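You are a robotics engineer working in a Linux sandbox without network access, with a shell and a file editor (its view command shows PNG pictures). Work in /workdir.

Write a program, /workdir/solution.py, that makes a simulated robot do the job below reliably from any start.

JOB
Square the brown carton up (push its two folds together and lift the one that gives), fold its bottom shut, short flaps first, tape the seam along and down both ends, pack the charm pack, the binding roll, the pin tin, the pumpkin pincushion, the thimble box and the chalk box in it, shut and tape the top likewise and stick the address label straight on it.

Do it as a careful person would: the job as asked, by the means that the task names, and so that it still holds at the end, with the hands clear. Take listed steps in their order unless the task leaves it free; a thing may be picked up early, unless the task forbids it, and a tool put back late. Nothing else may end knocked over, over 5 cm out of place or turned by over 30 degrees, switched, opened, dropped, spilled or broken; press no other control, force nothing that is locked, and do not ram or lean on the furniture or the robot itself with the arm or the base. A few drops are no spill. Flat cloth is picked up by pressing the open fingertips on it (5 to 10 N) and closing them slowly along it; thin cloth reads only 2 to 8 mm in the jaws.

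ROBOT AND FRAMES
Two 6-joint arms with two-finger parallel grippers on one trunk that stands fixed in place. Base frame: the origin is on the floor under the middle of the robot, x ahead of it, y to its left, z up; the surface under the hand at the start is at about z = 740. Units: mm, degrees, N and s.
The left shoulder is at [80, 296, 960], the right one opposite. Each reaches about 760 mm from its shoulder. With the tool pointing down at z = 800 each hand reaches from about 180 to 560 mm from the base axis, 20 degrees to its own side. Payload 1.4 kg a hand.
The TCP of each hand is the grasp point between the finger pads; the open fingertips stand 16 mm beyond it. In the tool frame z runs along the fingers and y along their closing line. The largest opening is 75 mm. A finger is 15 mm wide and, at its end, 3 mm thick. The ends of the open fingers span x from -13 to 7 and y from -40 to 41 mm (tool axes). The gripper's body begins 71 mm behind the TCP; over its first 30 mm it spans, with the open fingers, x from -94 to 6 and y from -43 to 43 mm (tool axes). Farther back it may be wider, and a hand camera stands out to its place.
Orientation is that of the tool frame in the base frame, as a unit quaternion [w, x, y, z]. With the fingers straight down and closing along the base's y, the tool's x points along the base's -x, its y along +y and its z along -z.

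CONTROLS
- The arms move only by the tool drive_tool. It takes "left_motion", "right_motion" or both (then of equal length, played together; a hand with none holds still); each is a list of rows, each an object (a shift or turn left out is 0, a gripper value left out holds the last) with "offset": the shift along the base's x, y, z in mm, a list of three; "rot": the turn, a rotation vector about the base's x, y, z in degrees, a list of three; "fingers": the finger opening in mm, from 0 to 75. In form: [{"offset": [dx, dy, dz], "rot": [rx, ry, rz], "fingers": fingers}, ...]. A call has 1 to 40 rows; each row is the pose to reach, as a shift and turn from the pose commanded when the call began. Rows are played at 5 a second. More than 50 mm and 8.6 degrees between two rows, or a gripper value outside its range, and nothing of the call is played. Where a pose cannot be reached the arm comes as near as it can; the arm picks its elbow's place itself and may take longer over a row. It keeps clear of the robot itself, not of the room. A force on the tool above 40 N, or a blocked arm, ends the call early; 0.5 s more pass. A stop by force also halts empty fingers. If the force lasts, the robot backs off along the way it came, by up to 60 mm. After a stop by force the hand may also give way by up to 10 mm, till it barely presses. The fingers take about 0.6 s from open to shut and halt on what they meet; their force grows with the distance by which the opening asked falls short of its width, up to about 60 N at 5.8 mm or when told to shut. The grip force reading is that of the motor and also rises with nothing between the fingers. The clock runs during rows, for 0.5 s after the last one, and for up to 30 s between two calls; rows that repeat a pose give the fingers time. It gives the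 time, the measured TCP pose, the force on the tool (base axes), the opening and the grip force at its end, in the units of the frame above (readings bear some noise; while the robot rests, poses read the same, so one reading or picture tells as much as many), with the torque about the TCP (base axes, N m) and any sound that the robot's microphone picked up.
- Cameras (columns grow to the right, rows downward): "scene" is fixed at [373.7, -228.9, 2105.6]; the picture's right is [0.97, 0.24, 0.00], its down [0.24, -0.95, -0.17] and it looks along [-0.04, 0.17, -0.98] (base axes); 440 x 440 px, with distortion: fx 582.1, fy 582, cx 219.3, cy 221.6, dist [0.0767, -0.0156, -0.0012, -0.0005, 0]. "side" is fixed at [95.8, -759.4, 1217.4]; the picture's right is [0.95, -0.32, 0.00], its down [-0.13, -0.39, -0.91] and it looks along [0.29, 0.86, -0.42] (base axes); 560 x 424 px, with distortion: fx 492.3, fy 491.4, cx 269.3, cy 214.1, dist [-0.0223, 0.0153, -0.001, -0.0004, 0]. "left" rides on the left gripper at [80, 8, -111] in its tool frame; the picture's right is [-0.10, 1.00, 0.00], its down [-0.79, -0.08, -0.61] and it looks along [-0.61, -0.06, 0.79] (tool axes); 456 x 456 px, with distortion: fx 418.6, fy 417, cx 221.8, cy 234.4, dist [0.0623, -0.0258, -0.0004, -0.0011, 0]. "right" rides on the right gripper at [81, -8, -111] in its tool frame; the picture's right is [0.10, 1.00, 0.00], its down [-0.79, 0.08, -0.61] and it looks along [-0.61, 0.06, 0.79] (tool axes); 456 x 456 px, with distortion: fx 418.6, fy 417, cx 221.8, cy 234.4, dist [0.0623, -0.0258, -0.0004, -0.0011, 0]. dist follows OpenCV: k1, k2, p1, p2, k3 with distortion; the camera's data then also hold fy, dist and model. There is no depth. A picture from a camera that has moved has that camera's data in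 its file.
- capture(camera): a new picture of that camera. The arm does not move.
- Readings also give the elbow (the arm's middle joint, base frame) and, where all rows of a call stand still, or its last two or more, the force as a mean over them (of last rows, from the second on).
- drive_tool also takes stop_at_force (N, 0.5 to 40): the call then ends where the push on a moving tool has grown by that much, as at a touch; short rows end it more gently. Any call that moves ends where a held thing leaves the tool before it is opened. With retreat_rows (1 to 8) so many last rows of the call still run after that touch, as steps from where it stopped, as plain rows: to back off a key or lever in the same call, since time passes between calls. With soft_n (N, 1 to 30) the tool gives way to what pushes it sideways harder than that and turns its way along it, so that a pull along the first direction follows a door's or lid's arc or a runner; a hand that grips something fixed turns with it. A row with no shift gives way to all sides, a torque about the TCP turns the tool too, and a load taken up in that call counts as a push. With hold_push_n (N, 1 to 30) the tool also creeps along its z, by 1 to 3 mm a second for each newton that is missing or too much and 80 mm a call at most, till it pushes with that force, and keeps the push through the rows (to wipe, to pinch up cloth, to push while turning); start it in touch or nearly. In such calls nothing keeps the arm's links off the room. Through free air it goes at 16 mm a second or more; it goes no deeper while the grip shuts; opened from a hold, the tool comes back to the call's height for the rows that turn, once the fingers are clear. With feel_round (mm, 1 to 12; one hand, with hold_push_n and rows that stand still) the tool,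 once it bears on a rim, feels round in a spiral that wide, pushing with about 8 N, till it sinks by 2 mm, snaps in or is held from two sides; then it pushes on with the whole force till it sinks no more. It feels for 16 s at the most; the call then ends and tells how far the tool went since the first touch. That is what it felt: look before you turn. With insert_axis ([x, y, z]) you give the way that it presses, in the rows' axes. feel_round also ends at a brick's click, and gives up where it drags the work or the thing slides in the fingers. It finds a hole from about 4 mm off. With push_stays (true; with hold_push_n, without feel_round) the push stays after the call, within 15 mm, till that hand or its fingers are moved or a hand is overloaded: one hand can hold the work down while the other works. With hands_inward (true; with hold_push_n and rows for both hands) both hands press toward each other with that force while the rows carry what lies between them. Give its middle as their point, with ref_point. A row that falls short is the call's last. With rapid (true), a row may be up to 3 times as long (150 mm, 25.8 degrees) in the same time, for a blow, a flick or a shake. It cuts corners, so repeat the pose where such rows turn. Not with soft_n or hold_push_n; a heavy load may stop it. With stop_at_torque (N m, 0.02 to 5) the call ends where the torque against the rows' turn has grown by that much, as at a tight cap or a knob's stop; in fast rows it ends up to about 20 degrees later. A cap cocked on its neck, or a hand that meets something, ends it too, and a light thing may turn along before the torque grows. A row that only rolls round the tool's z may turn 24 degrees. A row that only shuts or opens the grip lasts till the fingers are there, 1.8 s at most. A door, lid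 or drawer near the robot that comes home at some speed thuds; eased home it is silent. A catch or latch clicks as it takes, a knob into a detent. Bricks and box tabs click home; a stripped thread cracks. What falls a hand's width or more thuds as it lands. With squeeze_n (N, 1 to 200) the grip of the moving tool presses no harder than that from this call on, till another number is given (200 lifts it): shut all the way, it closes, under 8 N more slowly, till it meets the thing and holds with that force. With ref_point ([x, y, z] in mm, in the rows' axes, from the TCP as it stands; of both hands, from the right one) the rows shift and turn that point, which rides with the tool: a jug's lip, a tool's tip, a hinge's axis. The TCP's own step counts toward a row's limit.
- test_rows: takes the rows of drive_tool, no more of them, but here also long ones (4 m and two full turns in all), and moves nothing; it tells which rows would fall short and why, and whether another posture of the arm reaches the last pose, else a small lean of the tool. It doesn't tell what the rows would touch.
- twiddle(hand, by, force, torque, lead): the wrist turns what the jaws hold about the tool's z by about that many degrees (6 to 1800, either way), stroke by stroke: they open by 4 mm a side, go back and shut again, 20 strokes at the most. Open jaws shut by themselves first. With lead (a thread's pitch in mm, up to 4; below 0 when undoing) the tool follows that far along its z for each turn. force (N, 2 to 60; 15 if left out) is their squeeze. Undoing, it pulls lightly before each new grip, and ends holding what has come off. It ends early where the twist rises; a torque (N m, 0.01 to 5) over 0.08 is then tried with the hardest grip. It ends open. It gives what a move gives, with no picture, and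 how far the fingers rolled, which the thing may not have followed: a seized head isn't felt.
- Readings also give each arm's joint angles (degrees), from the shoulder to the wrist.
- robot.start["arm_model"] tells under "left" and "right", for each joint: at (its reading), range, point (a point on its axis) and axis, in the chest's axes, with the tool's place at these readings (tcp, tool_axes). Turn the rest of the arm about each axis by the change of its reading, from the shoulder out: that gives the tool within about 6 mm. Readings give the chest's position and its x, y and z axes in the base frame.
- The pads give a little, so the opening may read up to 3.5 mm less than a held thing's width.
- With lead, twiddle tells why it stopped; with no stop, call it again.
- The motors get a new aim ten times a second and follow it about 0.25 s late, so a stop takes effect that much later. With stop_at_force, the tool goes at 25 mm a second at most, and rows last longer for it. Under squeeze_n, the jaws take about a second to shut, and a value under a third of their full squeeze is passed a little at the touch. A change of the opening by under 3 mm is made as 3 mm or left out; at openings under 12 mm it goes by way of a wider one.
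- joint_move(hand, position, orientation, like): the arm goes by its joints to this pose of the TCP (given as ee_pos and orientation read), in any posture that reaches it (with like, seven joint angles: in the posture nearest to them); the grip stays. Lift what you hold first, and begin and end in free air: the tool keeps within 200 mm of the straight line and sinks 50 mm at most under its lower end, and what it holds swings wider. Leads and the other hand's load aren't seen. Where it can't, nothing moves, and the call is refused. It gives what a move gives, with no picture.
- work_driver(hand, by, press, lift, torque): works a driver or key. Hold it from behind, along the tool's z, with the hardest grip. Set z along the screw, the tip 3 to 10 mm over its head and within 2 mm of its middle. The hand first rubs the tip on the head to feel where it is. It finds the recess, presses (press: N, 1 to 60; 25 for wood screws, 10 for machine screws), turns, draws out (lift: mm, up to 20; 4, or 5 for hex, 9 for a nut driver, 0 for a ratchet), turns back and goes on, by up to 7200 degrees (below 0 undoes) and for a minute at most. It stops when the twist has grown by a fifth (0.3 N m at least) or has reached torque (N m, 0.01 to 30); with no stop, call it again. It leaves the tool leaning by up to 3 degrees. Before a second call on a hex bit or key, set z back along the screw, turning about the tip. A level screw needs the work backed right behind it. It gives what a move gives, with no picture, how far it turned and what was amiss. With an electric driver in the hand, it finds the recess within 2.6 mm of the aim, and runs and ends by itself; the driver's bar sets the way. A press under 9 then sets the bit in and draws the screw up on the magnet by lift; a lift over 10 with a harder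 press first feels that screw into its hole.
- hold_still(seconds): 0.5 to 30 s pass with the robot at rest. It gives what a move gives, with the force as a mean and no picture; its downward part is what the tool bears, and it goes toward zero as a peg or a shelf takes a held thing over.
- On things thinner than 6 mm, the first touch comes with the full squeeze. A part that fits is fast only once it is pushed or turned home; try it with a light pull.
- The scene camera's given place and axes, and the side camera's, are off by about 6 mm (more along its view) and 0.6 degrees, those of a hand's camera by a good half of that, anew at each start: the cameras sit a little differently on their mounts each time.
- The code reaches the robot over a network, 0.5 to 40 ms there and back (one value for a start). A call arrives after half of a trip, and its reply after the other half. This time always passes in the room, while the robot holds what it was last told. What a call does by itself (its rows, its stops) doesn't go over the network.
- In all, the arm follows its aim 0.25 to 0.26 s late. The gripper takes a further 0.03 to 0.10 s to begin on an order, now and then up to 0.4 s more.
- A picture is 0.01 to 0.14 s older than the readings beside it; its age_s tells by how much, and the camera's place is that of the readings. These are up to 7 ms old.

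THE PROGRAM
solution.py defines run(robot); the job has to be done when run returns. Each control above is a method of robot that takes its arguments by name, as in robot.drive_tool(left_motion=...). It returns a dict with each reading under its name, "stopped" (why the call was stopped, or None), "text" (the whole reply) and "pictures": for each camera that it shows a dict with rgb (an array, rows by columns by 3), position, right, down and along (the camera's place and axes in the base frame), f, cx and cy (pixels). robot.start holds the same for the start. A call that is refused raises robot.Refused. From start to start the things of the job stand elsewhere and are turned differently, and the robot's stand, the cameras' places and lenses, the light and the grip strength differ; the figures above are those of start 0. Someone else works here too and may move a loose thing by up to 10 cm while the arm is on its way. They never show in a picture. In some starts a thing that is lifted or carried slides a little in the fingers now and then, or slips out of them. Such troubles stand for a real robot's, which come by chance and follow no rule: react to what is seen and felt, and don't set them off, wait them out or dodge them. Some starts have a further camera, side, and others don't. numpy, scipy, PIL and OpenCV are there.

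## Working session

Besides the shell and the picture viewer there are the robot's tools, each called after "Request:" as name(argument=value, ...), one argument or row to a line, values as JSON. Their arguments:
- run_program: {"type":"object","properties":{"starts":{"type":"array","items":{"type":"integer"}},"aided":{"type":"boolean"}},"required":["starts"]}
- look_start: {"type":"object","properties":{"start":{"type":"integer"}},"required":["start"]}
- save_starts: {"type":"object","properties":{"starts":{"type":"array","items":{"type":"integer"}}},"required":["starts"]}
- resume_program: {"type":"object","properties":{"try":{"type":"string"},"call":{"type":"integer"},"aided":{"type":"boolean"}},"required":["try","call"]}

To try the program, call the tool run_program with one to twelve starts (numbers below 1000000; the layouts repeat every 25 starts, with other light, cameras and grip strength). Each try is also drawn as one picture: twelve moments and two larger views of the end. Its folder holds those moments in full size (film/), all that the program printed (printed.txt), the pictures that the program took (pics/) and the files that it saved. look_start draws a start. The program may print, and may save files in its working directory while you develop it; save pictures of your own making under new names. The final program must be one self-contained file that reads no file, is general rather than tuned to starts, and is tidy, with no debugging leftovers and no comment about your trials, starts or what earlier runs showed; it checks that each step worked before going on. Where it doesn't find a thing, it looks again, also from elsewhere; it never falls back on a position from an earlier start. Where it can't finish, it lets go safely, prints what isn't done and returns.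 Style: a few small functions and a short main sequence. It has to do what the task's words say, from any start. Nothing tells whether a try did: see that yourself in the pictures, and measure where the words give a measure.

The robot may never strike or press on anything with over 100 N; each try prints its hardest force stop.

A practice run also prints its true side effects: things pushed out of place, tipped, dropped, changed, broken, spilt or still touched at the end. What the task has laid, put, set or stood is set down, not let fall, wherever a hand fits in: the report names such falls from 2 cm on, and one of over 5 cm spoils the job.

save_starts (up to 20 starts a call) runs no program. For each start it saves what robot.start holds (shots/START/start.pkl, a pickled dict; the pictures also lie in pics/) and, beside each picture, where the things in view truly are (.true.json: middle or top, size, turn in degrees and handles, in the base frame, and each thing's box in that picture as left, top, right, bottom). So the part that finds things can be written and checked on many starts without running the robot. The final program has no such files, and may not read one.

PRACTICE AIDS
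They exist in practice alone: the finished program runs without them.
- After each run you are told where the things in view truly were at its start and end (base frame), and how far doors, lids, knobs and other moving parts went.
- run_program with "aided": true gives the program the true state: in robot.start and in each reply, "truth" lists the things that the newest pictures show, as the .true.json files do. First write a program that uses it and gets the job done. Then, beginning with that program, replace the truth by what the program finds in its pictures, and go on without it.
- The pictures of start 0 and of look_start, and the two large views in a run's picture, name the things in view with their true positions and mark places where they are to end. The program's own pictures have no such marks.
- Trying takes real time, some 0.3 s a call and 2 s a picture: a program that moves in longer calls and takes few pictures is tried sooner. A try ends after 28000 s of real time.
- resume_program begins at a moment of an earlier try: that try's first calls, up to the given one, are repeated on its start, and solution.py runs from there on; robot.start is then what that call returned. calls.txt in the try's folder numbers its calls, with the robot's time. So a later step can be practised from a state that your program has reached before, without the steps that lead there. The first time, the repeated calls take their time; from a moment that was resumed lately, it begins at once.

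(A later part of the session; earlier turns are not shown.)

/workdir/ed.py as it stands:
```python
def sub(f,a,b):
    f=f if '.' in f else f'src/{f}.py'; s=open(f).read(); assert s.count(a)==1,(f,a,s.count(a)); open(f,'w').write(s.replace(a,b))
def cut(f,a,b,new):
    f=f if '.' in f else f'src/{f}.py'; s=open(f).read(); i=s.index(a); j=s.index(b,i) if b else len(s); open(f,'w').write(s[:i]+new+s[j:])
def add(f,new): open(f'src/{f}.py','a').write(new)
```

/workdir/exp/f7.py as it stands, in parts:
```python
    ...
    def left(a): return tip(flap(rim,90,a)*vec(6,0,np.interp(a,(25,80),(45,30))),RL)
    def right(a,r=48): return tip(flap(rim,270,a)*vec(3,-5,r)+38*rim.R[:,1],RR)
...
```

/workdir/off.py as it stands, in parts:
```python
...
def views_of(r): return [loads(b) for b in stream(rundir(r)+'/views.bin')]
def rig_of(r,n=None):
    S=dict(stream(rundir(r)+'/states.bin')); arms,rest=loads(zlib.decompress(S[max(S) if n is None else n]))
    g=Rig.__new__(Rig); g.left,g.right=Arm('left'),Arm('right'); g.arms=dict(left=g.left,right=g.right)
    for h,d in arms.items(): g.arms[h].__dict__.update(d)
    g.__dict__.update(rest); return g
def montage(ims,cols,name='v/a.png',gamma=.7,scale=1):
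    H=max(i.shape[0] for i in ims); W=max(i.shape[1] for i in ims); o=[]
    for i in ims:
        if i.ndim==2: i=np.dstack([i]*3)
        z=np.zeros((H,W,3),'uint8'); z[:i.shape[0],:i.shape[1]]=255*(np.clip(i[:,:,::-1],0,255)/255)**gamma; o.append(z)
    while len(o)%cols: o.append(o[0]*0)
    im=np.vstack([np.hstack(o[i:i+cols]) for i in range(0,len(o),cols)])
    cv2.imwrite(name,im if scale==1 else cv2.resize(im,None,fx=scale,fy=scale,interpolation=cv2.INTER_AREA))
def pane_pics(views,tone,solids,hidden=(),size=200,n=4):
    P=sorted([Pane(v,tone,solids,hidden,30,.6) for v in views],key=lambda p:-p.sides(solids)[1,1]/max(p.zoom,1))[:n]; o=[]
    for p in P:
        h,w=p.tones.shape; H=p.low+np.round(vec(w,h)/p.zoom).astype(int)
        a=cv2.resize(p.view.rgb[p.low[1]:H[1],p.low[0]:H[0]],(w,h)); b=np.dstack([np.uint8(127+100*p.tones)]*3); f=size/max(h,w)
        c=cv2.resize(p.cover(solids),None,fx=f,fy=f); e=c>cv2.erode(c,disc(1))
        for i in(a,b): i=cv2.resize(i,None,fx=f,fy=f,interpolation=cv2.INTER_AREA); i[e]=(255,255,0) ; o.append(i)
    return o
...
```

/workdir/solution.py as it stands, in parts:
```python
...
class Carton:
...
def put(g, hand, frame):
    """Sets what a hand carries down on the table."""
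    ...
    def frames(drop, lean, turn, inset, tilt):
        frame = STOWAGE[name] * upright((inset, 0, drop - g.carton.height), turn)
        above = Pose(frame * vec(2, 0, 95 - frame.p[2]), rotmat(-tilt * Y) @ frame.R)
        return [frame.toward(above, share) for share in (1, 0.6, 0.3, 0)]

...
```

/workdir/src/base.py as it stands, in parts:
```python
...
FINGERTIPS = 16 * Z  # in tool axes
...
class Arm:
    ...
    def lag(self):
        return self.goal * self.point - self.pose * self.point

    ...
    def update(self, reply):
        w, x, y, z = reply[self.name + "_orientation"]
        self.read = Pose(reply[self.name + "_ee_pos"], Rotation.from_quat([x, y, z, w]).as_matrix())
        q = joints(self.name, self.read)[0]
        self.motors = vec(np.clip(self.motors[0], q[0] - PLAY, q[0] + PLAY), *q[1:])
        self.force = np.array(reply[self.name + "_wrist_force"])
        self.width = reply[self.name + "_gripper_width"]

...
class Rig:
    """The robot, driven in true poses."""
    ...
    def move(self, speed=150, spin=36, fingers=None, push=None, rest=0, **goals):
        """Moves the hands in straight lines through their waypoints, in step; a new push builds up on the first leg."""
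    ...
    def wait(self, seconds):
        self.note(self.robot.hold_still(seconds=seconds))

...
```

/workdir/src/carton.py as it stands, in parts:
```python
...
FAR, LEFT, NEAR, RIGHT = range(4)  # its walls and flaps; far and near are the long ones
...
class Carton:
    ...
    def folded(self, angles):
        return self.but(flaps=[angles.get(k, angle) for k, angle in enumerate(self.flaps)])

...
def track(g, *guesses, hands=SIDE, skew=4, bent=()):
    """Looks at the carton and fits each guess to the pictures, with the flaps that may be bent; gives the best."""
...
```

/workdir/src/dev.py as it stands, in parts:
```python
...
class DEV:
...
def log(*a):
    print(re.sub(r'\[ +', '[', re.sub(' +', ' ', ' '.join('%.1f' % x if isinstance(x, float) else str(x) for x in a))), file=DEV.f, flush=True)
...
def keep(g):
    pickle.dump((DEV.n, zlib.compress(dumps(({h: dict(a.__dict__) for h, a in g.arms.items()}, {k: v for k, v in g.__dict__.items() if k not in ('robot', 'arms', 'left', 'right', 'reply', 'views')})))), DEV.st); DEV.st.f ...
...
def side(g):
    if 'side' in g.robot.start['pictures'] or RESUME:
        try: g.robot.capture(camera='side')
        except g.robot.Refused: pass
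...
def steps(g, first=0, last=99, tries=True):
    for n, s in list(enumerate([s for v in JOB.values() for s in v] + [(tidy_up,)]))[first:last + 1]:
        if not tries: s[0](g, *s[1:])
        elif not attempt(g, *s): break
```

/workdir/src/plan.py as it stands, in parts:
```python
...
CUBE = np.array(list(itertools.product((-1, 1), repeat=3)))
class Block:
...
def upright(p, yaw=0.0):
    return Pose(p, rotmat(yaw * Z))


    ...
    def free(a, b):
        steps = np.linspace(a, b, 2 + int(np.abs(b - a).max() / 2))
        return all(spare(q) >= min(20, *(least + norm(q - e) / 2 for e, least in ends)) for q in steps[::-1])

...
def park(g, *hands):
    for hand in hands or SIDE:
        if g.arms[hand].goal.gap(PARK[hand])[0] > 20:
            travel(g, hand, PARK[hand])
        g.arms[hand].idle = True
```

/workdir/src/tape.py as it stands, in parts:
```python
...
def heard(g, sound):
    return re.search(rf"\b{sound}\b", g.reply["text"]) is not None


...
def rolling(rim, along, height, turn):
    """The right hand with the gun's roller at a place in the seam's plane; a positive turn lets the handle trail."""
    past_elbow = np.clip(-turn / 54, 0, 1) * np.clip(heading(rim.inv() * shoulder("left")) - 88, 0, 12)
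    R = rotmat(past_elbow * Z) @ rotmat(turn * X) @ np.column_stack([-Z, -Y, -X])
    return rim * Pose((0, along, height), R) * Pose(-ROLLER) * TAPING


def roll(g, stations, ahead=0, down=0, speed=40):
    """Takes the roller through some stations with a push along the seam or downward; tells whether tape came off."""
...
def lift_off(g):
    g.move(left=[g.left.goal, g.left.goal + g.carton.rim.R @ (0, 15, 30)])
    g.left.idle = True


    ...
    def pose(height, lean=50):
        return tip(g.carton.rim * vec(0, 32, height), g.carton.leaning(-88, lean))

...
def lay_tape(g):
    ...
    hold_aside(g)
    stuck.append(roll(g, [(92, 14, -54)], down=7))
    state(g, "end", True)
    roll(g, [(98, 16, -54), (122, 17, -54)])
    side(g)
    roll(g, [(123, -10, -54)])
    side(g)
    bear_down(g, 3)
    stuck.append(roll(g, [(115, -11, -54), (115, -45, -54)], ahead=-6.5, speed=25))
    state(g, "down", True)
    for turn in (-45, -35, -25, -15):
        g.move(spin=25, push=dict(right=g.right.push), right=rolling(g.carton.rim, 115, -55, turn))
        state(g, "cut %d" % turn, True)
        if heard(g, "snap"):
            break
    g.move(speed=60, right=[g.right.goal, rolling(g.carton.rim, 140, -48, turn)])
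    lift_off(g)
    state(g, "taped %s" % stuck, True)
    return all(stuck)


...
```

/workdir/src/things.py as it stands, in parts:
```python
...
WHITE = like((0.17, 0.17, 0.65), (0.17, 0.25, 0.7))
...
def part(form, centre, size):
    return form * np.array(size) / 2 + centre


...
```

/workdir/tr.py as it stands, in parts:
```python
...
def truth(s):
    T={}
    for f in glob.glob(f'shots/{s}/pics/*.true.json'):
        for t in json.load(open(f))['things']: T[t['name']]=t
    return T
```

```bash
cd /workdir; ./lg
```

```text
== runs/090_start3/
stow pumpk 6 -6 0 3 0 4.4
pumpkin pincushion [394.7 114.8 0 ] 0.68 0.67
#606 took pumpkin pincushion r [393 117 750] e[0 -2 2] F[-2 -1 0] w50 carton[509 -160 792] y-59 t90 BB=90 FB=90 LB=89 LW=89
#612 track [442 -196 793] yaw 31 err [-5.5 1.1 1 ] 0.3 skew 0 flaps [0 0 0 0] ['0.47'] l [338 3 1006] e[0 1 0] F[-1 0 0] w74 BW=90
#615 stowed [-3 1 -3] r [414 -136 789] e[3 -1 3] F[0 1 1] w50 
stow thimb 10 -9 0 -2 0 2.9
shift thimb l [340 -36] 12.0
thimble box [354.8 161.9 -12.3] 0.48 0.81
shift thimb l [340 -36] 12.0
#627 took thimble box l [355 164 762] e[0 1 1] F[0 0 -1] w35 carton[509 -160 792] y-59 t90
thimble box [340.6 -32.1 30.4] 0.59 0.58
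#641 took thimble box r [337 -36 763] e[1 -1 1] F[0 0 1] w35 
#647 track [442 -196 793] yaw 31 err [-5.5 0.8 1 ] 0.4 skew 0 flaps [0 0 0 0] ['0.48'] l [339 3 1006] e[1 1 1] F[0 1 0] w75 
#650 stowed [-2 -2 -4] r [493 -250 784] e[2 2 4] F[0 0 2] w35 
stow chalk 0 -3 0 3 0 6.0
shift chalk l [340 -36] 3
chalk box [585.8 70.1 56.9] 0.60 0.68
shift chalk l [340 -36] 3
#661 took chalk box l [588 71 753] e[1 2 4] F[1 -1 1] w66 carton[509 -160 792] y-59 t90
chalk box [343.7 -35.3 30.2] 0.59 0.41
#675 took chalk box r [340 -37 751] e[0 1 1] F[0 1 1] w42 
#681 track [442 -196 793] yaw 31 err [-5.6 0.8 1 ] 0.5 skew 0 flaps [0 0 0 0] ['0.48'] l [338 3 1006] e[0 2 1] F[0 1 0] w75 
#684 stowed [-1 -1 -3] r [488 -241 792] e[1 1 3] F[0 0 0] w42 
#694 bent r [387 -142 882] e[2 -1 1] F[3 -1 9] w3 carton[510 -159 792] y-58 t90 LT=50
#696 opened r [387 -150 864] e[-4 1 -5] F[4 1 6] w32 LT=54
#700 crease 70 3 r [389 -154 856] e[-5 2 -2] F[-2 2 2] w32 LT=70
#703 crease 85 6 r [390 -157 847] e[-5 2 1] F[2 1 4] w32 LT=84
#705 crease 100 6 r [390 -155 838] e[-6 4 4] F[2 -1 7] w33 LT=98
#708 crease 114 9 r [388 -156 820] e[-6 1 -3] F[1 0 6] w32 LT=123
#714 crease 126 19 r [385 -154 818] e[-7 -2 4] F[2 -3 22] w32 LT=124
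#716 crease 126 19 r [385 -154 818] e[-6 -1 4] F[2 -3 19] w32 
#718 set r [385 -154 817] e[-6 -1 3] F[3 -3 20] w32 LT=126
#726 track [444 -196 793] yaw 32 err [-5.5 1.2 1 ] 0.1 skew -0 flaps [0 72 0 0] ['0.54', '0.54'] l [338 1 1003] e[-1 2 0] F[0 1 0] w75 | r [291 -304 1039] e[0 -1 0] F[0 -1 0] w75 LT=72 RW=89
#733 bent l [338 1 1003] e[-1 2 0] F[-1 1 -1] w75 | r [467 -269 881] e[1 2 0] F[-1 0 8] w3 carton[511 -158 792] y-58 t90 RB=89 RT=52
#735 opened l [338 1 1003] e[-1 2 0] F[-1 1 0] w75 | r [460 -264 863] e[-1 -3 -5] F[5 -1 4] w32 carton[510 -158 792] y-59 t90 RT=55
#739 crease 70 2 l [338 1 1003] e[-1 2 0] F[0 0 0] w75 | r [453 -260 856] e[-4 -4 -2] F[1 2 -1] w32 carton[508 -157 792] y-59 t90 RT=69
#742 crease 85 4 l [338 1 1003] e[-1 2 0] F[0 1 0] w75 | r [452 -258 848] e[-4 -5 2] F[0 -1 6] w32 RT=80
#744 crease 100 4 l [338 1 1003] e[-1 2 0] F[1 0 0] w75 | r [452 -258 836] e[-4 -5 2] F[-1 0 4] w32 RT=99
#746 crease 114 4 l [338 1 1003] e[-1 2 0] F[0 1 0] w75 | r [453 -262 825] e[-5 -6 2] F[-2 0 3] w32 RT=116
#753 crease 126 17 l [338 1 1003] e[-1 2 0] F[1 1 0] w75 | r [456 -265 820] e[-4 -6 6] F[-2 4 21] w32 RT=124
#757 crease 126 20 l [338 1 1003] e[-1 2 0] F[-1 0 0] w75 | r [454 -266 819] e[-6 -7 5] F[-1 3 22] w32 RT=125
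#759 set l [338 1 1004] e[-1 2 0] F[1 0 0] w75 | r [454 -266 815] e[-6 -6 1] F[0 4 18] w32 RT=130
#768 track [444 -194 793] yaw 32 err [-5.4 1.6 1 ] -0.4 skew 0 flaps [0 72 0 83] ['0.53', '0.53'] r [292 -301 1037] e[0 -1 0] F[0 -1 -1] w75 carton[510 -158 792] y-58 t90 RT=77
#775 bridge 3 r [439 -196 840] e[-1 0 0] F[0 0 2] w0 LT=90 RT=86
#781 half l [460 -89 846] e[-1 -3 2] F[1 -1 8] w3 | r [439 -197 840] e[-1 0 0] F[0 0 3] w0 FT=36 RT=87
#784 bent w2 l [461 -89 843] e[-1 -3 -1] F[-2 1 10] w3 | r [406 -147 926] e[-1 0 -4] F[1 0 0] w0 carton[510 -158 792] y-59 t90 FT=79 LT=89 RT=88
#796 track [442 -195 793] yaw 31 err [-6.6 1.2 1 ] 0.3 skew 0 flaps [47 72 0 83] ['0.58'] l [332 3 996] e[1 1 -1] F[0 1 0] w75 | r [291 -300 1038] e[1 0 2] F[0 0 1] w74 FT=45 LT=86 RT=86
#802 half l [338 -162 846] e[0 0 2] F[-4 5 10] w3 | r [291 -301 1038] e[0 0 2] F[0 0 0] w74 carton[510 -159 792] y-59 t90 BT=35
#804 bent w2 l [339 -162 845] e[0 1 1] F[-3 3 11] w3 | r [291 -301 1038] e[0 0 2] F[1 0 1] w74 BT=78 LT=88 RT=88
#816 track [443 -195 793] yaw 31 err [-6.1 1.4 1 ] 0.3 skew 0 flaps [47 72 53 83] ['0.62'] l [337 2 1001] e[-1 -1 2] F[0 0 0] w75 | r [291 -300 1038] e[0 0 2] F[0 0 0] w74 carton[511 -159 792] y-59 t90 BT=45 LT=86 RT=86
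gun [513.9 -517.7 40.2] 0.57 0.33
#825 took gun r [486 -565 756] e[-1 -2 2] F[-1 0 0] w22 
#830 track [443 -195 793] yaw 32 err [-6.5 1 1 ] 0.5 skew 0 flaps [47 72 53 83] ['0.53'] l [339 5 999] e[0 2 0] F[-1 1 -1] w75 | r [650 -471 836] e[3 0 -3] F[1 -1 -4] w22 
#832 seam 0 l [425 -169 889] e[-1 -1 5] F[-1 1 1] w75 | r [650 -471 836] e[3 -1 -3] F[0 0 -5] w22 
#837 seam 5 l [427 -172 875] e[1 -4 5] F[-2 1 6] w58 | r [650 -471 837] e[3 -1 -2] F[1 -1 -4] w22 
#841 seam 8 l [424 -168 858] e[-2 0 1] F[1 -1 8] w35 | r [650 -472 837] e[3 -1 -2] F[0 -1 -4] w22 
#843 seam 8 l [426 -169 852] e[0 -1 3] F[0 0 9] w28 | r [650 -472 837] e[3 -1 -2] F[2 0 -4] w22 
#848 seam held l [428 -170 850] e[2 -2 1] F[0 -1 17] w28 | r [650 -472 837] e[3 -1 -2] F[0 -1 -4] w22 carton[510 -159 792] y-58 t90 BT=90 FT=90 LT=90 RT=90
roll (-120, -45, 42) [-2 -2 -2] [1 -2 -4]
 #853 drive_tool None ['heard: rip, rip, rip']
roll (-114, -11, 42) [-1 -2 -5] [0 -7 -6]
roll (-114, -11, 42) [-2 -2 -1] [-1 -6 -6]
#855 wall l [427 -170 850] e[1 -2 1] F[-2 3 18] w28 | r [502 -295 832] e[-1 -3 -5] F[2 -5 -6] w22 
roll (-91, 17, 5) [1 -3 2] [0 -1 -5]
 #859 drive_tool None ['heard: rip, rip']
roll (-58, 13, 5) [-0 -13 0] [1 -3 4]
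 #860 drive_tool None ['heard: rip']
roll (-58, 13, 5) [0 -2 0] [1 -1 2]
#861 mid l [427 -170 850] e[1 -2 1] F[1 -1 17] w28 | r [476 -248 857] e[7 -12 0] F[1 0 2] w22 
 #864 drive_tool None ['heard: rip, rip, rip, rip']
 #865 drive_tool None ['heard: rip, rip']
roll (50, 14, -54) [-8 -7 -3] [0 -1 2]
roll (50, 14, -54) [-3 -5 -3] [-2 -1 2]
roll (50, 14, -54) [-1 -2 -3] [-1 -1 2]
aside [-5.2 -6.5 -5.6] 12.9
 #873 drive_tool None ['heard: rip']
roll (92, 14, -54) [-8 -11 -2] [-0 -1 1]
roll (92, 14, -54) [-5 -6 -2] [-1 -1 1]
 #875 drive_tool None ['heard: rip']
roll (92, 14, -54) [-0 -1 -2] [-1 -1 2]
#876 end l [451 -120 851] e[0 1 4] F[1 1 18] w0 | r [396 -120 856] e[-2 -20 -2] F[-1 -1 2] w22 
roll (122, 17, -54) [0 -2 2] [-1 -1 -4]
roll (123, -10, -54) [3 -0 5] [1 0 -3]
roll (123, -10, -54) [1 -0 -1] [1 1 -2]
 #884 drive_tool None ['heard: rip, rip']
roll (115, -45, -54) [2 4 4] [-1 6 -2]
roll (115, -45, -54) [2 4 -0] [1 8 -6]
#886 down l [451 -120 851] e[0 1 4] F[2 -2 17] w0 | r [383 -95 799] e[1 5 4] F[-3 8 -6] w22 
 #887 drive_tool None ['heard: snap, rip']
#888 cut -45 l [451 -120 851] e[0 1 4] F[3 -3 17] w0 | r [386 -95 794] e[2 4 5] F[-4 8 -6] w22 
 #889 drive_tool None ['heard: snap']
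#891 taped [True, True, True, True] l [440 -107 865] e[-3 1 -12] F[2 -2 -2] w0 | r [371 -79 796] e[0 -1 0] F[-1 0 -5] w22 carton[497 -144 806] y-58 t93
#906 track [524 9 793] yaw 57 err [-6.8 1.3 1 ] -0.1 skew -0 flaps [50 90 50 90] ['0.15', '0.63'] r [241 -291 995] e[-1 0 1] F[1 0 0] w75 carton[570 68 792] y-33 t90
FAILED the tape does not hold
END 907
```

```bash
cd /workdir
cat > /tmp/a.py <<'E'
exec(open('/workdir/off.py').read())
V=views_of('090_3')
S=[cv2.imread(f)[:,:,::-1] for f in sorted(glob.glob('runs/090_start3/pics/*side.png'))]
montage([cv2.resize(s[90:310,130:350],(456,456),interpolation=cv2.INTER_CUBIC) for s in (S[-8],S[-5],S[-3],S[-2])]+[v.rgb for v in V[-3:-1]],3,scale=.9)
E
python3 /tmp/a.py; ./st 090_3 883 895; sed -n 888,897p runs/090_start3/calls.txt
```

```text
883 [46 63 7] e[0 1 4] P[0 3 -17] F[1 -3 17] w0 | [1 123 -10] e[3 0 4] P[0 0 0] F[0 0 -3] w21
884 [46 63 7] e[0 1 4] P[0 3 -17] F[0 -3 18] w0 | [2 119 -41] e[2 4 4] P[0 -7 0] F[-1 6 -2] w21
885 [46 63 7] e[0 1 4] P[0 3 -17] F[1 -2 17] w0 | [2 119 -45] e[4 4 4] P[0 -7 0] F[1 8 -6] w21
886 [46 63 7] e[0 1 4] P[0 3 -17] F[1 -2 17] w0 | [2 119 -45] e[4 4 4] P[0 -7 0] F[1 8 -6] w21
887 [46 63 7] e[0 1 4] P[0 3 -17] F[1 -4 17] w0 | [4 118 -50] e[4 3 5] P[0 -7 0] F[1 8 -6] w21
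888 [46 63 7] e[0 1 4] P[0 3 -17] F[1 -4 17] w0 | [4 118 -50] e[4 3 5] P[0 -7 0] F[1 8 -6] w21
889 [46 63 7] e[0 1 4] P[0 3 -17] F[0 -3 17] w0 | [0 139 -48] e[0 -1 0] P[0 0 0] F[0 0 -7] w21
890 [-1 139 -48] e[-1 -1 0] P[0 0 0] F[-1 0 -5] w21
891 [44 79 21] e[-2 2 -12] P[0 0 0] F[1 -3 -2] w0 | [1 251 110] e[0 -1 0] P[0 0 0] F[-1 0 -5] w21
892 [2 253 110] e[0 1 0] P[0 0 0] F[1 -1 -5] w21
893 [-128 -435 87] e[35 -100 107] P[0 0 0] F[-1 2 -4] w21
894 [-162 -338 -13] e[1 -3 6] P[0 0 0] F[-1 2 -5] w21
895 [-155 -340 -82] e[-1 -6 8] P[0 0 0] F[0 0 -4] w21
888 1876.7 s capture
889 1879.3 s drive_tool
890 1881.7 s drive_tool
891 1881.7 s capture
892 1886.5 s drive_tool
893 1895.2 s drive_tool
894 1897.9 s drive_tool
895 1900.0 s drive_tool
896 1901.2 s drive_tool
897 1902.7 s drive_tool
```

View /workdir/v/a.png

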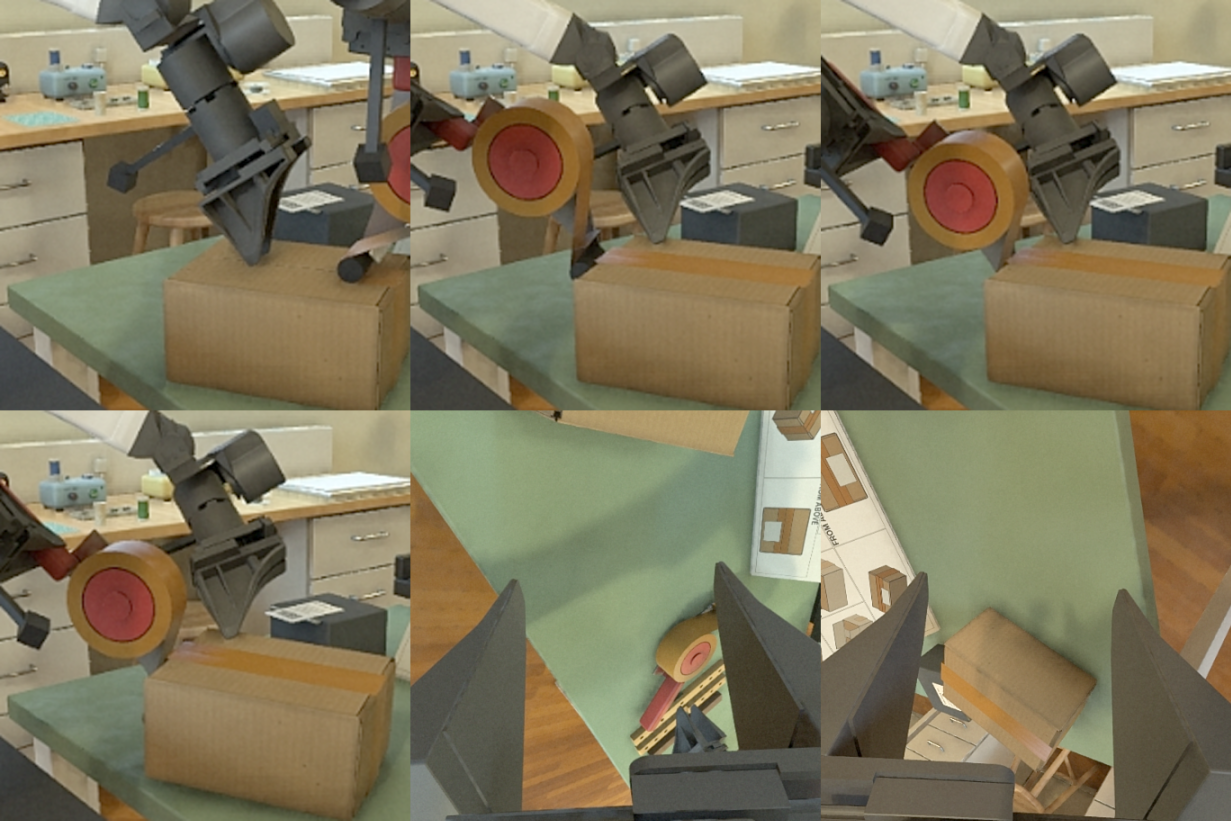

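```bash
cd /workdir && grep -h "crease 1[12]\|set \|track" runs/080_start3/log.txt runs/079_start*/log.txt | grep -A1 "crease\|set" | cut -c1-150 | head -40; python3 - <<'E'
from ed import *
sub('tape','(115, -45, -54)], ahead','(115, -58, -54)], ahead')
sub('tape','115, -55, turn','115, -60, turn')
sub('tape','140, -48, turn','140, -56, turn')
E
cat > exp/x2.py <<'E'

def run(robot):
    g = Rig(robot)
    try:
        globals().update(ARMS=False)
        p = g.left.goal
        def lift(tag):
            z = (g.left.pose * FINGERTIPS)[2]; o = []
            g.move(left=p)
            for h in (15, 35, 60):
                g.move(speed=40, left=p + h * Z); o.append((round(g.left.lag[2]), round(g.left.force[2])))
                if g.left.lag[2] < 5: break
            log('LIFT', tag, z, o)
        lift('first')
        for f in (10, 13, 17, 20):
            g.move(speed=40, left=p); g.move(push=dict(left=-f * Z), left=p); g.wait(10); lift(f)
        g.move(speed=40, left=p); g.move(push=dict(left=-12 * Z), left=p)
        roll(g, [(98, 16, -54), (122, 17, -54)])
        roll(g, [(123, -10, -54)])
        g.move(push=dict(left=g.carton.rim.R @ (0, 3, -12)), left=p)
        roll(g, [(115, -11, -54), (115, -58, -54)], ahead=-6.5, speed=25)
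        for turn in (-45, -35, -25, -15):
            g.move(spin=25, push=dict(right=g.right.push), right=rolling(g.carton.rim, 115, -60, turn))
            if heard(g, "snap"): break
        g.move(speed=60, right=[g.right.goal, rolling(g.carton.rim, 140, -56, turn)])
        lift('end'); lift_off(g)
        g.right.point = FINGERTIPS; park(g, "left"); put(g, "right", g.frames["gun"])
        track(g, g.carton, g.carton.folded({FAR: 50, NEAR: 50}), skew=1)
        log('TAPED', DEV.n); globals().update(ARMS=True)
        steps(g, 23, 24, tries=False)
    except Failed as e: log('FAILED', e); side(g)
    log('END', DEV.n); keep(g)
E
./mk exp/x2.py @090_3:876
```

```text
#281 crease 118 0 r [396 -155 891] e[0 -1 3] F[0 -1 2] w32 carton[384 -212 861] y-65 t90 LB=111
#283 crease 118 0 r [396 -155 891] e[0 -1 3] F[1 -2 2] w32 
#285 set r [396 -155 891] e[0 -1 3] F[1 0 2] w32 
#294 track [445. -185. 861.] yaw 26 err [-4.2 -2.1 0. ] 1.8 skew -4 flaps [9. 64. 49. 5.] ['0.29', '0.24'] r [278 -275 1027] e[0 -1 1] F[1 0 0] w75 ca
runs/090_start3
```

Request:
resume_program(
  try="090_start3",
  call=876,
  aided=true,
)

```text
start 3: the program ran to its end; ended at 2077 s after 90 calls; force stops 0; side effects: order label is still touched; charm pack was let fall 2 cm into its place; picture: runs/091_start3/film.png
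truly, at the start (base frame, mm): brown carton middle [498.0, -175.0, 742.0], turned -90.0 degrees; charm pack middle [384.0, 23.0, 752.0], turned -13.0 degrees; brown carton inside top [453.0, -175.0, 813.0], turned -90.0 degrees; binding roll middle [478.0, 148.0, 759.0], turned -145.0 degrees; pin tin middle [574.0, -16.0, 750.0], turned -160.0 degrees; pumpkin pincushion middle [458.0, -25.0, 756.0], turned -83.0 degrees; thimble box middle [363.0, 166.0, 756.0], turned 77.0 degrees; chalk box middle [592.0, 70.0, 750.0], turned 57.0 degrees; address label middle [681.0, 55.0, 815.0], turned -90.0 degrees; brown carton front bottom flap middle [412.0, -175.0, 742.0], turned to 0.0 degrees (shut 90.0, open 0.0); brown carton left bottom flap middle [416.0, -145.0, 748.0], turned to 0.0 degrees (shut 90.0, open 0.0); brown carton back bottom flap middle [412.0, -315.0, 751.0], turned to 0.0 degrees (shut 90.0, open 0.0); brown carton right bottom flap middle [415.0, -345.0, 744.0], turned to -0.0 degrees (shut 90.0, open 0.0); brown carton left wall middle [498.0, -145.0, 748.0], turned to 2.0 degrees (shut 90.0, open 0.0); brown carton back wall middle [498.0, -315.0, 751.0], turned to 178.0 degrees (shut 90.0, open 0.0); brown carton right wall middle [498.0, -345.0, 744.0], turned to 2.0 degrees (shut 90.0, open 0.0)
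truly, at the end (base frame, mm): brown carton middle [521.0, -115.0, 792.0], turned -51.0 degrees; address label middle [415.0, -149.0, 861.0], turned -140.0 degrees; brown carton left top flap middle [423.0, -108.0, 839.0], turned to 90.0 degrees (shut 90.0, open 0.0); brown carton back top flap middle [436.0, -182.0, 843.0], turned to 90.3 degrees (shut 90.0, open 0.0); brown carton left wall middle [401.0, -80.0, 792.0], turned to 89.8 degrees (shut 90.0, open 0.0); brown carton front top flap middle [493.0, -137.0, 843.0], turned to 90.3 degrees (shut 90.0, open 0.0); brown carton back wall middle [408.0, -205.0, 792.0], turned to 90.2 degrees (shut 90.0, open 0.0); brown carton right top flap middle [506.0, -211.0, 839.0], turned to 90.0 degrees (shut 90.0, open 0.0); brown carton back bottom flap middle [436.0, -182.0, 742.0], turned to 90.0 degrees (shut 90.0, open 0.0); brown carton right wall middle [528.0, -239.0, 792.0], turned to 89.8 degrees (shut 90.0, open 0.0); label feeder middle [719.0, 55.0, 777.0], turned -90.0 degrees; red tape gun middle [520.0, -523.0, 769.0], turned 39.0 degrees
truly, parts that move: brown carton front bottom flap turns from 90 (shut) to 0 (open) degrees: 0 at the start, 0 to 90.2 on the way, 90 at the end; brown carton left bottom flap turns from 90 (shut) to 0 (open) degrees: 0 at the start, 0 to 89.9 on the way, 89.7 at the end; brown carton back bottom flap turns from 90 (shut) to 0 (open) degrees: 0 at the start, 0 to 90.2 on the way, 90 at the end; brown carton right bottom flap turns from 90 (shut) to 0 (open) degrees: -0 at the start, -0 to 89.9 on the way, 89.7 at the end; brown carton left wall turns from 90 (shut) to 0 (open) degrees: 2 at the start, 2 to 89.8 on the way, 89.8 at the end; brown carton back wall turns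 from 90 (shut) to 0 (open) degrees: 178 at the start, 90.2 to 178 on the way, 90.2 at the end; brown carton right wall turns from 90 (shut) to 0 (open) degrees: 2 at the start, 2 to 89.8 on the way, 89.8 at the end; brown carton back top flap turns from 90 (shut) to 0 (open) degrees: 1.1 at the start, -0.5 to 90.4 on the way, 90.3 at the end
```

```bash
cd /workdir; ./lg
```

```text
== runs/091_start3/
LIFT first 850.6 [(14, -3), (35, -7), (55, -9)]
LIFT 10 849.1 [(14, -3), (35, -6), (56, -9)]
LIFT 13 849.3 [(14, -2), (35, -5), (56, -9)]
LIFT 17 850.8 [(14, -2), (35, -5), (55, -9)]
LIFT 20 850.5 [(15, -3), (34, -6), (56, -9)]
roll (122, 17, -54) [1 -2 1] [-1 -2 -4]
roll (123, -10, -54) [3 1 4] [1 1 -3]
roll (123, -10, -54) [-2 0 -1] [1 -0 -4]
 #915 drive_tool None ['heard: rip, rip, snap, rip']
roll (115, -58, -54) [-1 1 3] [-1 7 -3]
 #917 drive_tool None ['heard: snap']
LIFT end 849.2 [(11, -2), (18, -2), (18, -3)]
 #923 drive_tool None ['heard: thud']
#938 track [458 -159 793] yaw 39 err [-6.3 0.7 1 ] -0.0 skew -0 flaps [90 90 90 90] ['0.58', '0.51'] carton[521 -115 792] y-51 t90 BB=90 BT=90 BW=90 FT=90 LB=89 LT=90 LW=89 RT=90 RW=89
TAPED 938
#945 track [458 -159 793] yaw 39 err [-6.6 0.8 1 ] -0.2 skew -0 flaps [90 90 90 90] ['0.55'] l [365 44 995] e[0 1 0] F[0 1 0] w75 | r [263 -270 993] e[-1 -2 -1] F[1 -1 -1] w75 FB=90
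label [672.7 56.9 0.2] 0.82 0.55
pinch 0 15.0
label [0 0.2 0 ] 0.00
FAILED the label is not over the carton
END 966
```

```bash
cd /workdir
cat > /tmp/a.py <<'E'
exec(open('/workdir/off.py').read())
V=views_of('091_3'); g=rig_of('091_3'); place=g.carton.rim*upright((-34,40,27),-90)
S=[cv2.imread(f)[:,:,::-1] for f in sorted(glob.glob('runs/091_start3/pics/*side.png'))]
print([(v.name,v.n) for v in V[-3:]])
P=pane_pics(V[-2:],WHITE,[place*part(CUBE,0,(90,56,.4))],size=300)
montage([cv2.resize(V[-2].rgb,(300,300)),cv2.resize(S[-1][90:310,130:350],(300,300))]+P,3)
E
python3 /tmp/a.py
```

```text
[('scene', 953), ('right', 964), ('scene', 965)]
```

View /workdir/v/a.png

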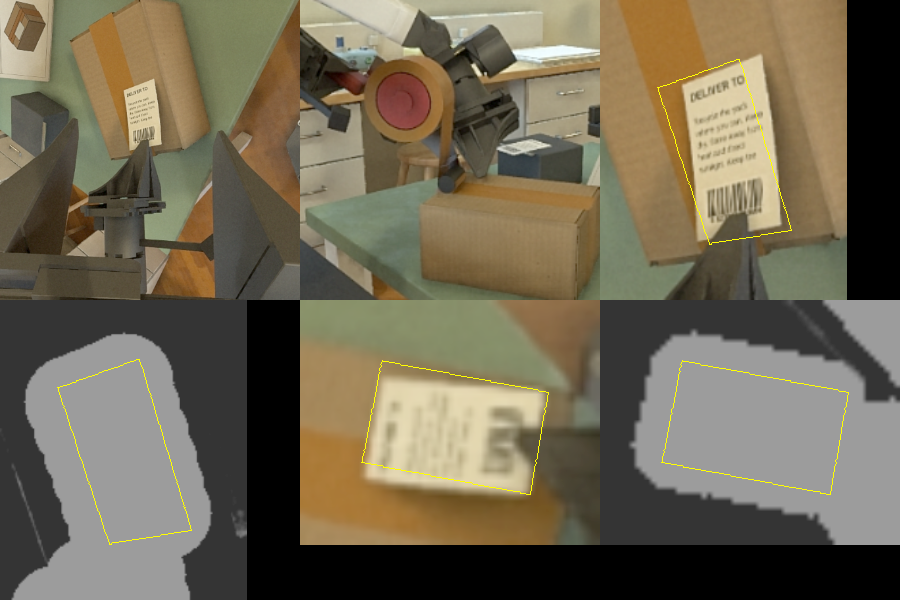

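```bash
cd /workdir; cat exp/l1.py exp/l2.py | cut -c1-220; cat runs/05[345]*/log.txt | cut -c1-200 | tail -42; cat > /tmp/a.py <<'E'
exec(open('/workdir/off.py').read())
for v in views_of('091_3')[-5:]: print(v.name,v.n,v.truth.get('address label'))
g=rig_of('091_3'); print(g.left.pose.R,g.left.pose*FINGERTIPS,g.left.width)
E
python3 /tmp/a.py
```

```text
def run(robot):
    g = dev0(robot); rim=upright((363,-86,912),22); T=rim.R[:,1]
    L=upright((531,205,815),0); g.things['feeder']=[Block(L*Pose((37,0,-38)),(120,120,75))]
    def st(tag): snap(g,'left','right',tag=tag,show=('address label',))
    travel(g,'right',looking('right',L*vec(-30,0,0),vec(.25,1,-.55),330,-Z))
    H=tip(vec(-30,0,0),rotmat(28*Y)@axes(X,-Y))
    log(joints('left',L*H))
    travel(g,'left',L*H+vec(-30,0,8),30); st('before')
    g.move(left=L*H,speed=40); g.lead(left=[L*H],near=1.5); g.grip(rows=4,left=0,squeeze=15); st('pinched')
    g.move(left=L*H+vec(-10,0,15),speed=20); st('peel')
    g.move(left=L*H+vec(-20,0,70),speed=30); st('up')
    M=rim*upright((-37,40,9),-90)*Pose(R=rotmat(-5*Y))
    travel(g,'right',looking('right',M.p,vec(.2,1,-.6),300,-Z))
    g.move(left=L*H+vec(-60,0,170)); travel(g,'left',M*H+50*Z); st('over')
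    g.move(left=M*H,speed=30); st('down')
    g.grip(left=8); st('open')
    g.move(left=M*H+40*T,speed=30); st('out')
    keep(g)
def run(robot):
    g = dev0(robot); rim=upright((363,-86,912),22); T=rim.R[:,1]
    def st(tag): snap(g,'side',tag=tag,show=('address label','brown carton'))
    H=tip(vec(-30,0,0),rotmat(28*Y)@axes(X,-Y))
    M=rim*upright((-37,40,9),-90)*Pose(R=rotmat(-5*Y))
    R=rim.R@rotmat(20*Z)@rotmat(-25*Y)@DOWN
    def on(s,z): return tip(rim*vec(-37,s,z),R)
    travel(g,'right',on(-15,40),0); g.move(right=on(-15,3),speed=60); g.move(right=on(-15,3),push=dict(right=-8*Z)); st('pressed')
    g.grip(left=8); st('open')
    g.move(left=M*H+20*T,speed=30); st('out20')
    g.move(left=M*H+45*T+5*Z,speed=30); st('out45'); snap(g,'left','right')
    g.move(right=on(35,3),push=dict(right=-8*Z),speed=30); st('wiped')
    g.move(right=on(35,3)); g.move(right=on(0,80)); st('off'); snap(g,'left','right')
    keep(g)
(array([ 27.9,  52. , 142.4, -90.9, 117.2, -83.7]), np.float64(-2.89171917132812))
(array([ 10.3,  32.9, 148. , -62.5,  99.1,  94.9]), np.float64(23.113147724734617))
#229 before l [457 205 830] e[0 0 0] F[0 0 2] w30 | r [453 48 929] e[-1 -3 2] F[-2 -1 0] w55 label[531 205 815] y-90 t0 RB=90
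#236 pinched l [490 205 830] e[3 0 7] F[-1 0 0] w0 | r [453 48 929] e[-1 -2 2] F[0 -1 0] w55 label[535 204 822] y-91 t0
#239 peel l [476 205 836] e[0 0 -1] F[0 0 -3] w0 | r [453 48 929] e[-1 -2 2] F[-1 -1 0] w55 label[521 207 825] y-90 t9
#242 up l [466 205 891] e[-1 0 -2] F[-1 0 0] w0 | r [453 48 929] e[-1 -2 2] F[-1 0 0] w55 label[504 206 864] y-90 t35
#247 over l [297 -20 973] e[0 1 -2] F[1 0 0] w0 | r [281 -189 1025] e[0 1 1] F[0 0 1] w55 label[313 -56 946] y-158 t31 RW=89
#250 down l [298 -24 930] e[1 -2 6] F[0 0 2] w0 | r [281 -189 1025] e[0 1 1] F[0 1 0] w55 label[315 -65 920] y-158 t2
#253 open l [299 -25 932] e[2 -3 7] F[1 0 1] w8 | r [281 -189 1025] e[0 1 1] F[0 0 1] w55 label[315 -65 919] y-158 t0
#256 out l [284 11 933] e[2 -4 8] F[1 0 1] w8 | r [280 -189 1025] e[0 1 1] F[1 1 0] w55 label[300 -29 925] y-158 t12
#255 pressed l [298 -24 930] e[1 -2 6] F[1 0 2] w0 | r [330 -118 934] e[1 0 5] F[0 -1 12] w0 carton[ 298 -113  861] y-68 t90 RB=89 RW=89
#257 open l [299 -25 933] e[2 -3 8] F[0 0 1] w8 | r [330 -118 934] e[0 0 5] F[0 0 11] w0 
#259 out20 l [292 -7 932] e[2 -4 7] F[0 -1 0] w8 | r [330 -118 934] e[0 0 5] F[0 0 11] w0 label[315 -64 914] y-158 t2
#261 out45 l [281 19 929] e[0 -1 -1] F[2 -1 -1] w8 | r [330 -118 934] e[0 0 5] F[-1 0 10] w0 
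#263  l [281 19 929] e[0 -1 -1] F[2 -1 -1] w8 | r [330 -118 934] e[0 0 5] F[-1 0 10] w0 
#265 wiped l [281 19 929] e[0 -1 -1] F[1 -1 -1] w8 | r [324 -96 934] e[13 -24 4] F[1 -6 11] w0 label[311 -45 914] y-158 t2 carton[294 -94 861] y-68 t90
#268 off l [280 19 928] e[0 -1 -1] F[0 0 0] w8 | r [324 -104 1003] e[0 0 -3] F[0 1 -1] w0 label[311 -44 914] y-158 t0 LB=89
#270  l [280 19 928] e[0 -1 -1] F[0 0 0] w8 | r [324 -104 1003] e[0 0 -3] F[0 1 -1] w0 
left 948 {'name': 'address label', 'centre': [681.0, 55.0, 815.0], 'size': [56.0, 90.0, 0.0], 'yaw': -90.0, 'tilt': 0, 'foot_top_z': [814.0, 816.0]}
right 952 {'name': 'address label', 'centre': [681.0, 55.0, 815.0], 'size': [56.0, 90.0, 0.0], 'yaw': -90.0, 'tilt': 0, 'foot_top_z': [814.0, 816.0]}
scene 953 {'name': 'address label', 'centre': [681.0, 55.0, 815.0], 'size': [56.0, 90.0, 0.0], 'yaw': -90.0, 'tilt': 0, 'foot_top_z': [814.0, 816.0]}
right 964 {'name': 'address label', 'centre': [415.0, -149.0, 861.0], 'size': [56.0, 90.0, 0.0], 'yaw': -140.0, 'tilt': 20, 'foot_top_z': [845.0, 877.0]}
scene 965 {'name': 'address label', 'centre': [415.0, -149.0, 861.0], 'size': [56.0, 90.0, 0.0], 'yaw': -140.0, 'tilt': 20, 'foot_top_z': [845.0, 877.0]}
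[[-0.8 -0.3  0.6]
 [-0.6  0.3 -0.7]
 [ 0.  -0.9 -0.4]] [ 388.9 -125.8  873.3] 0.4
```

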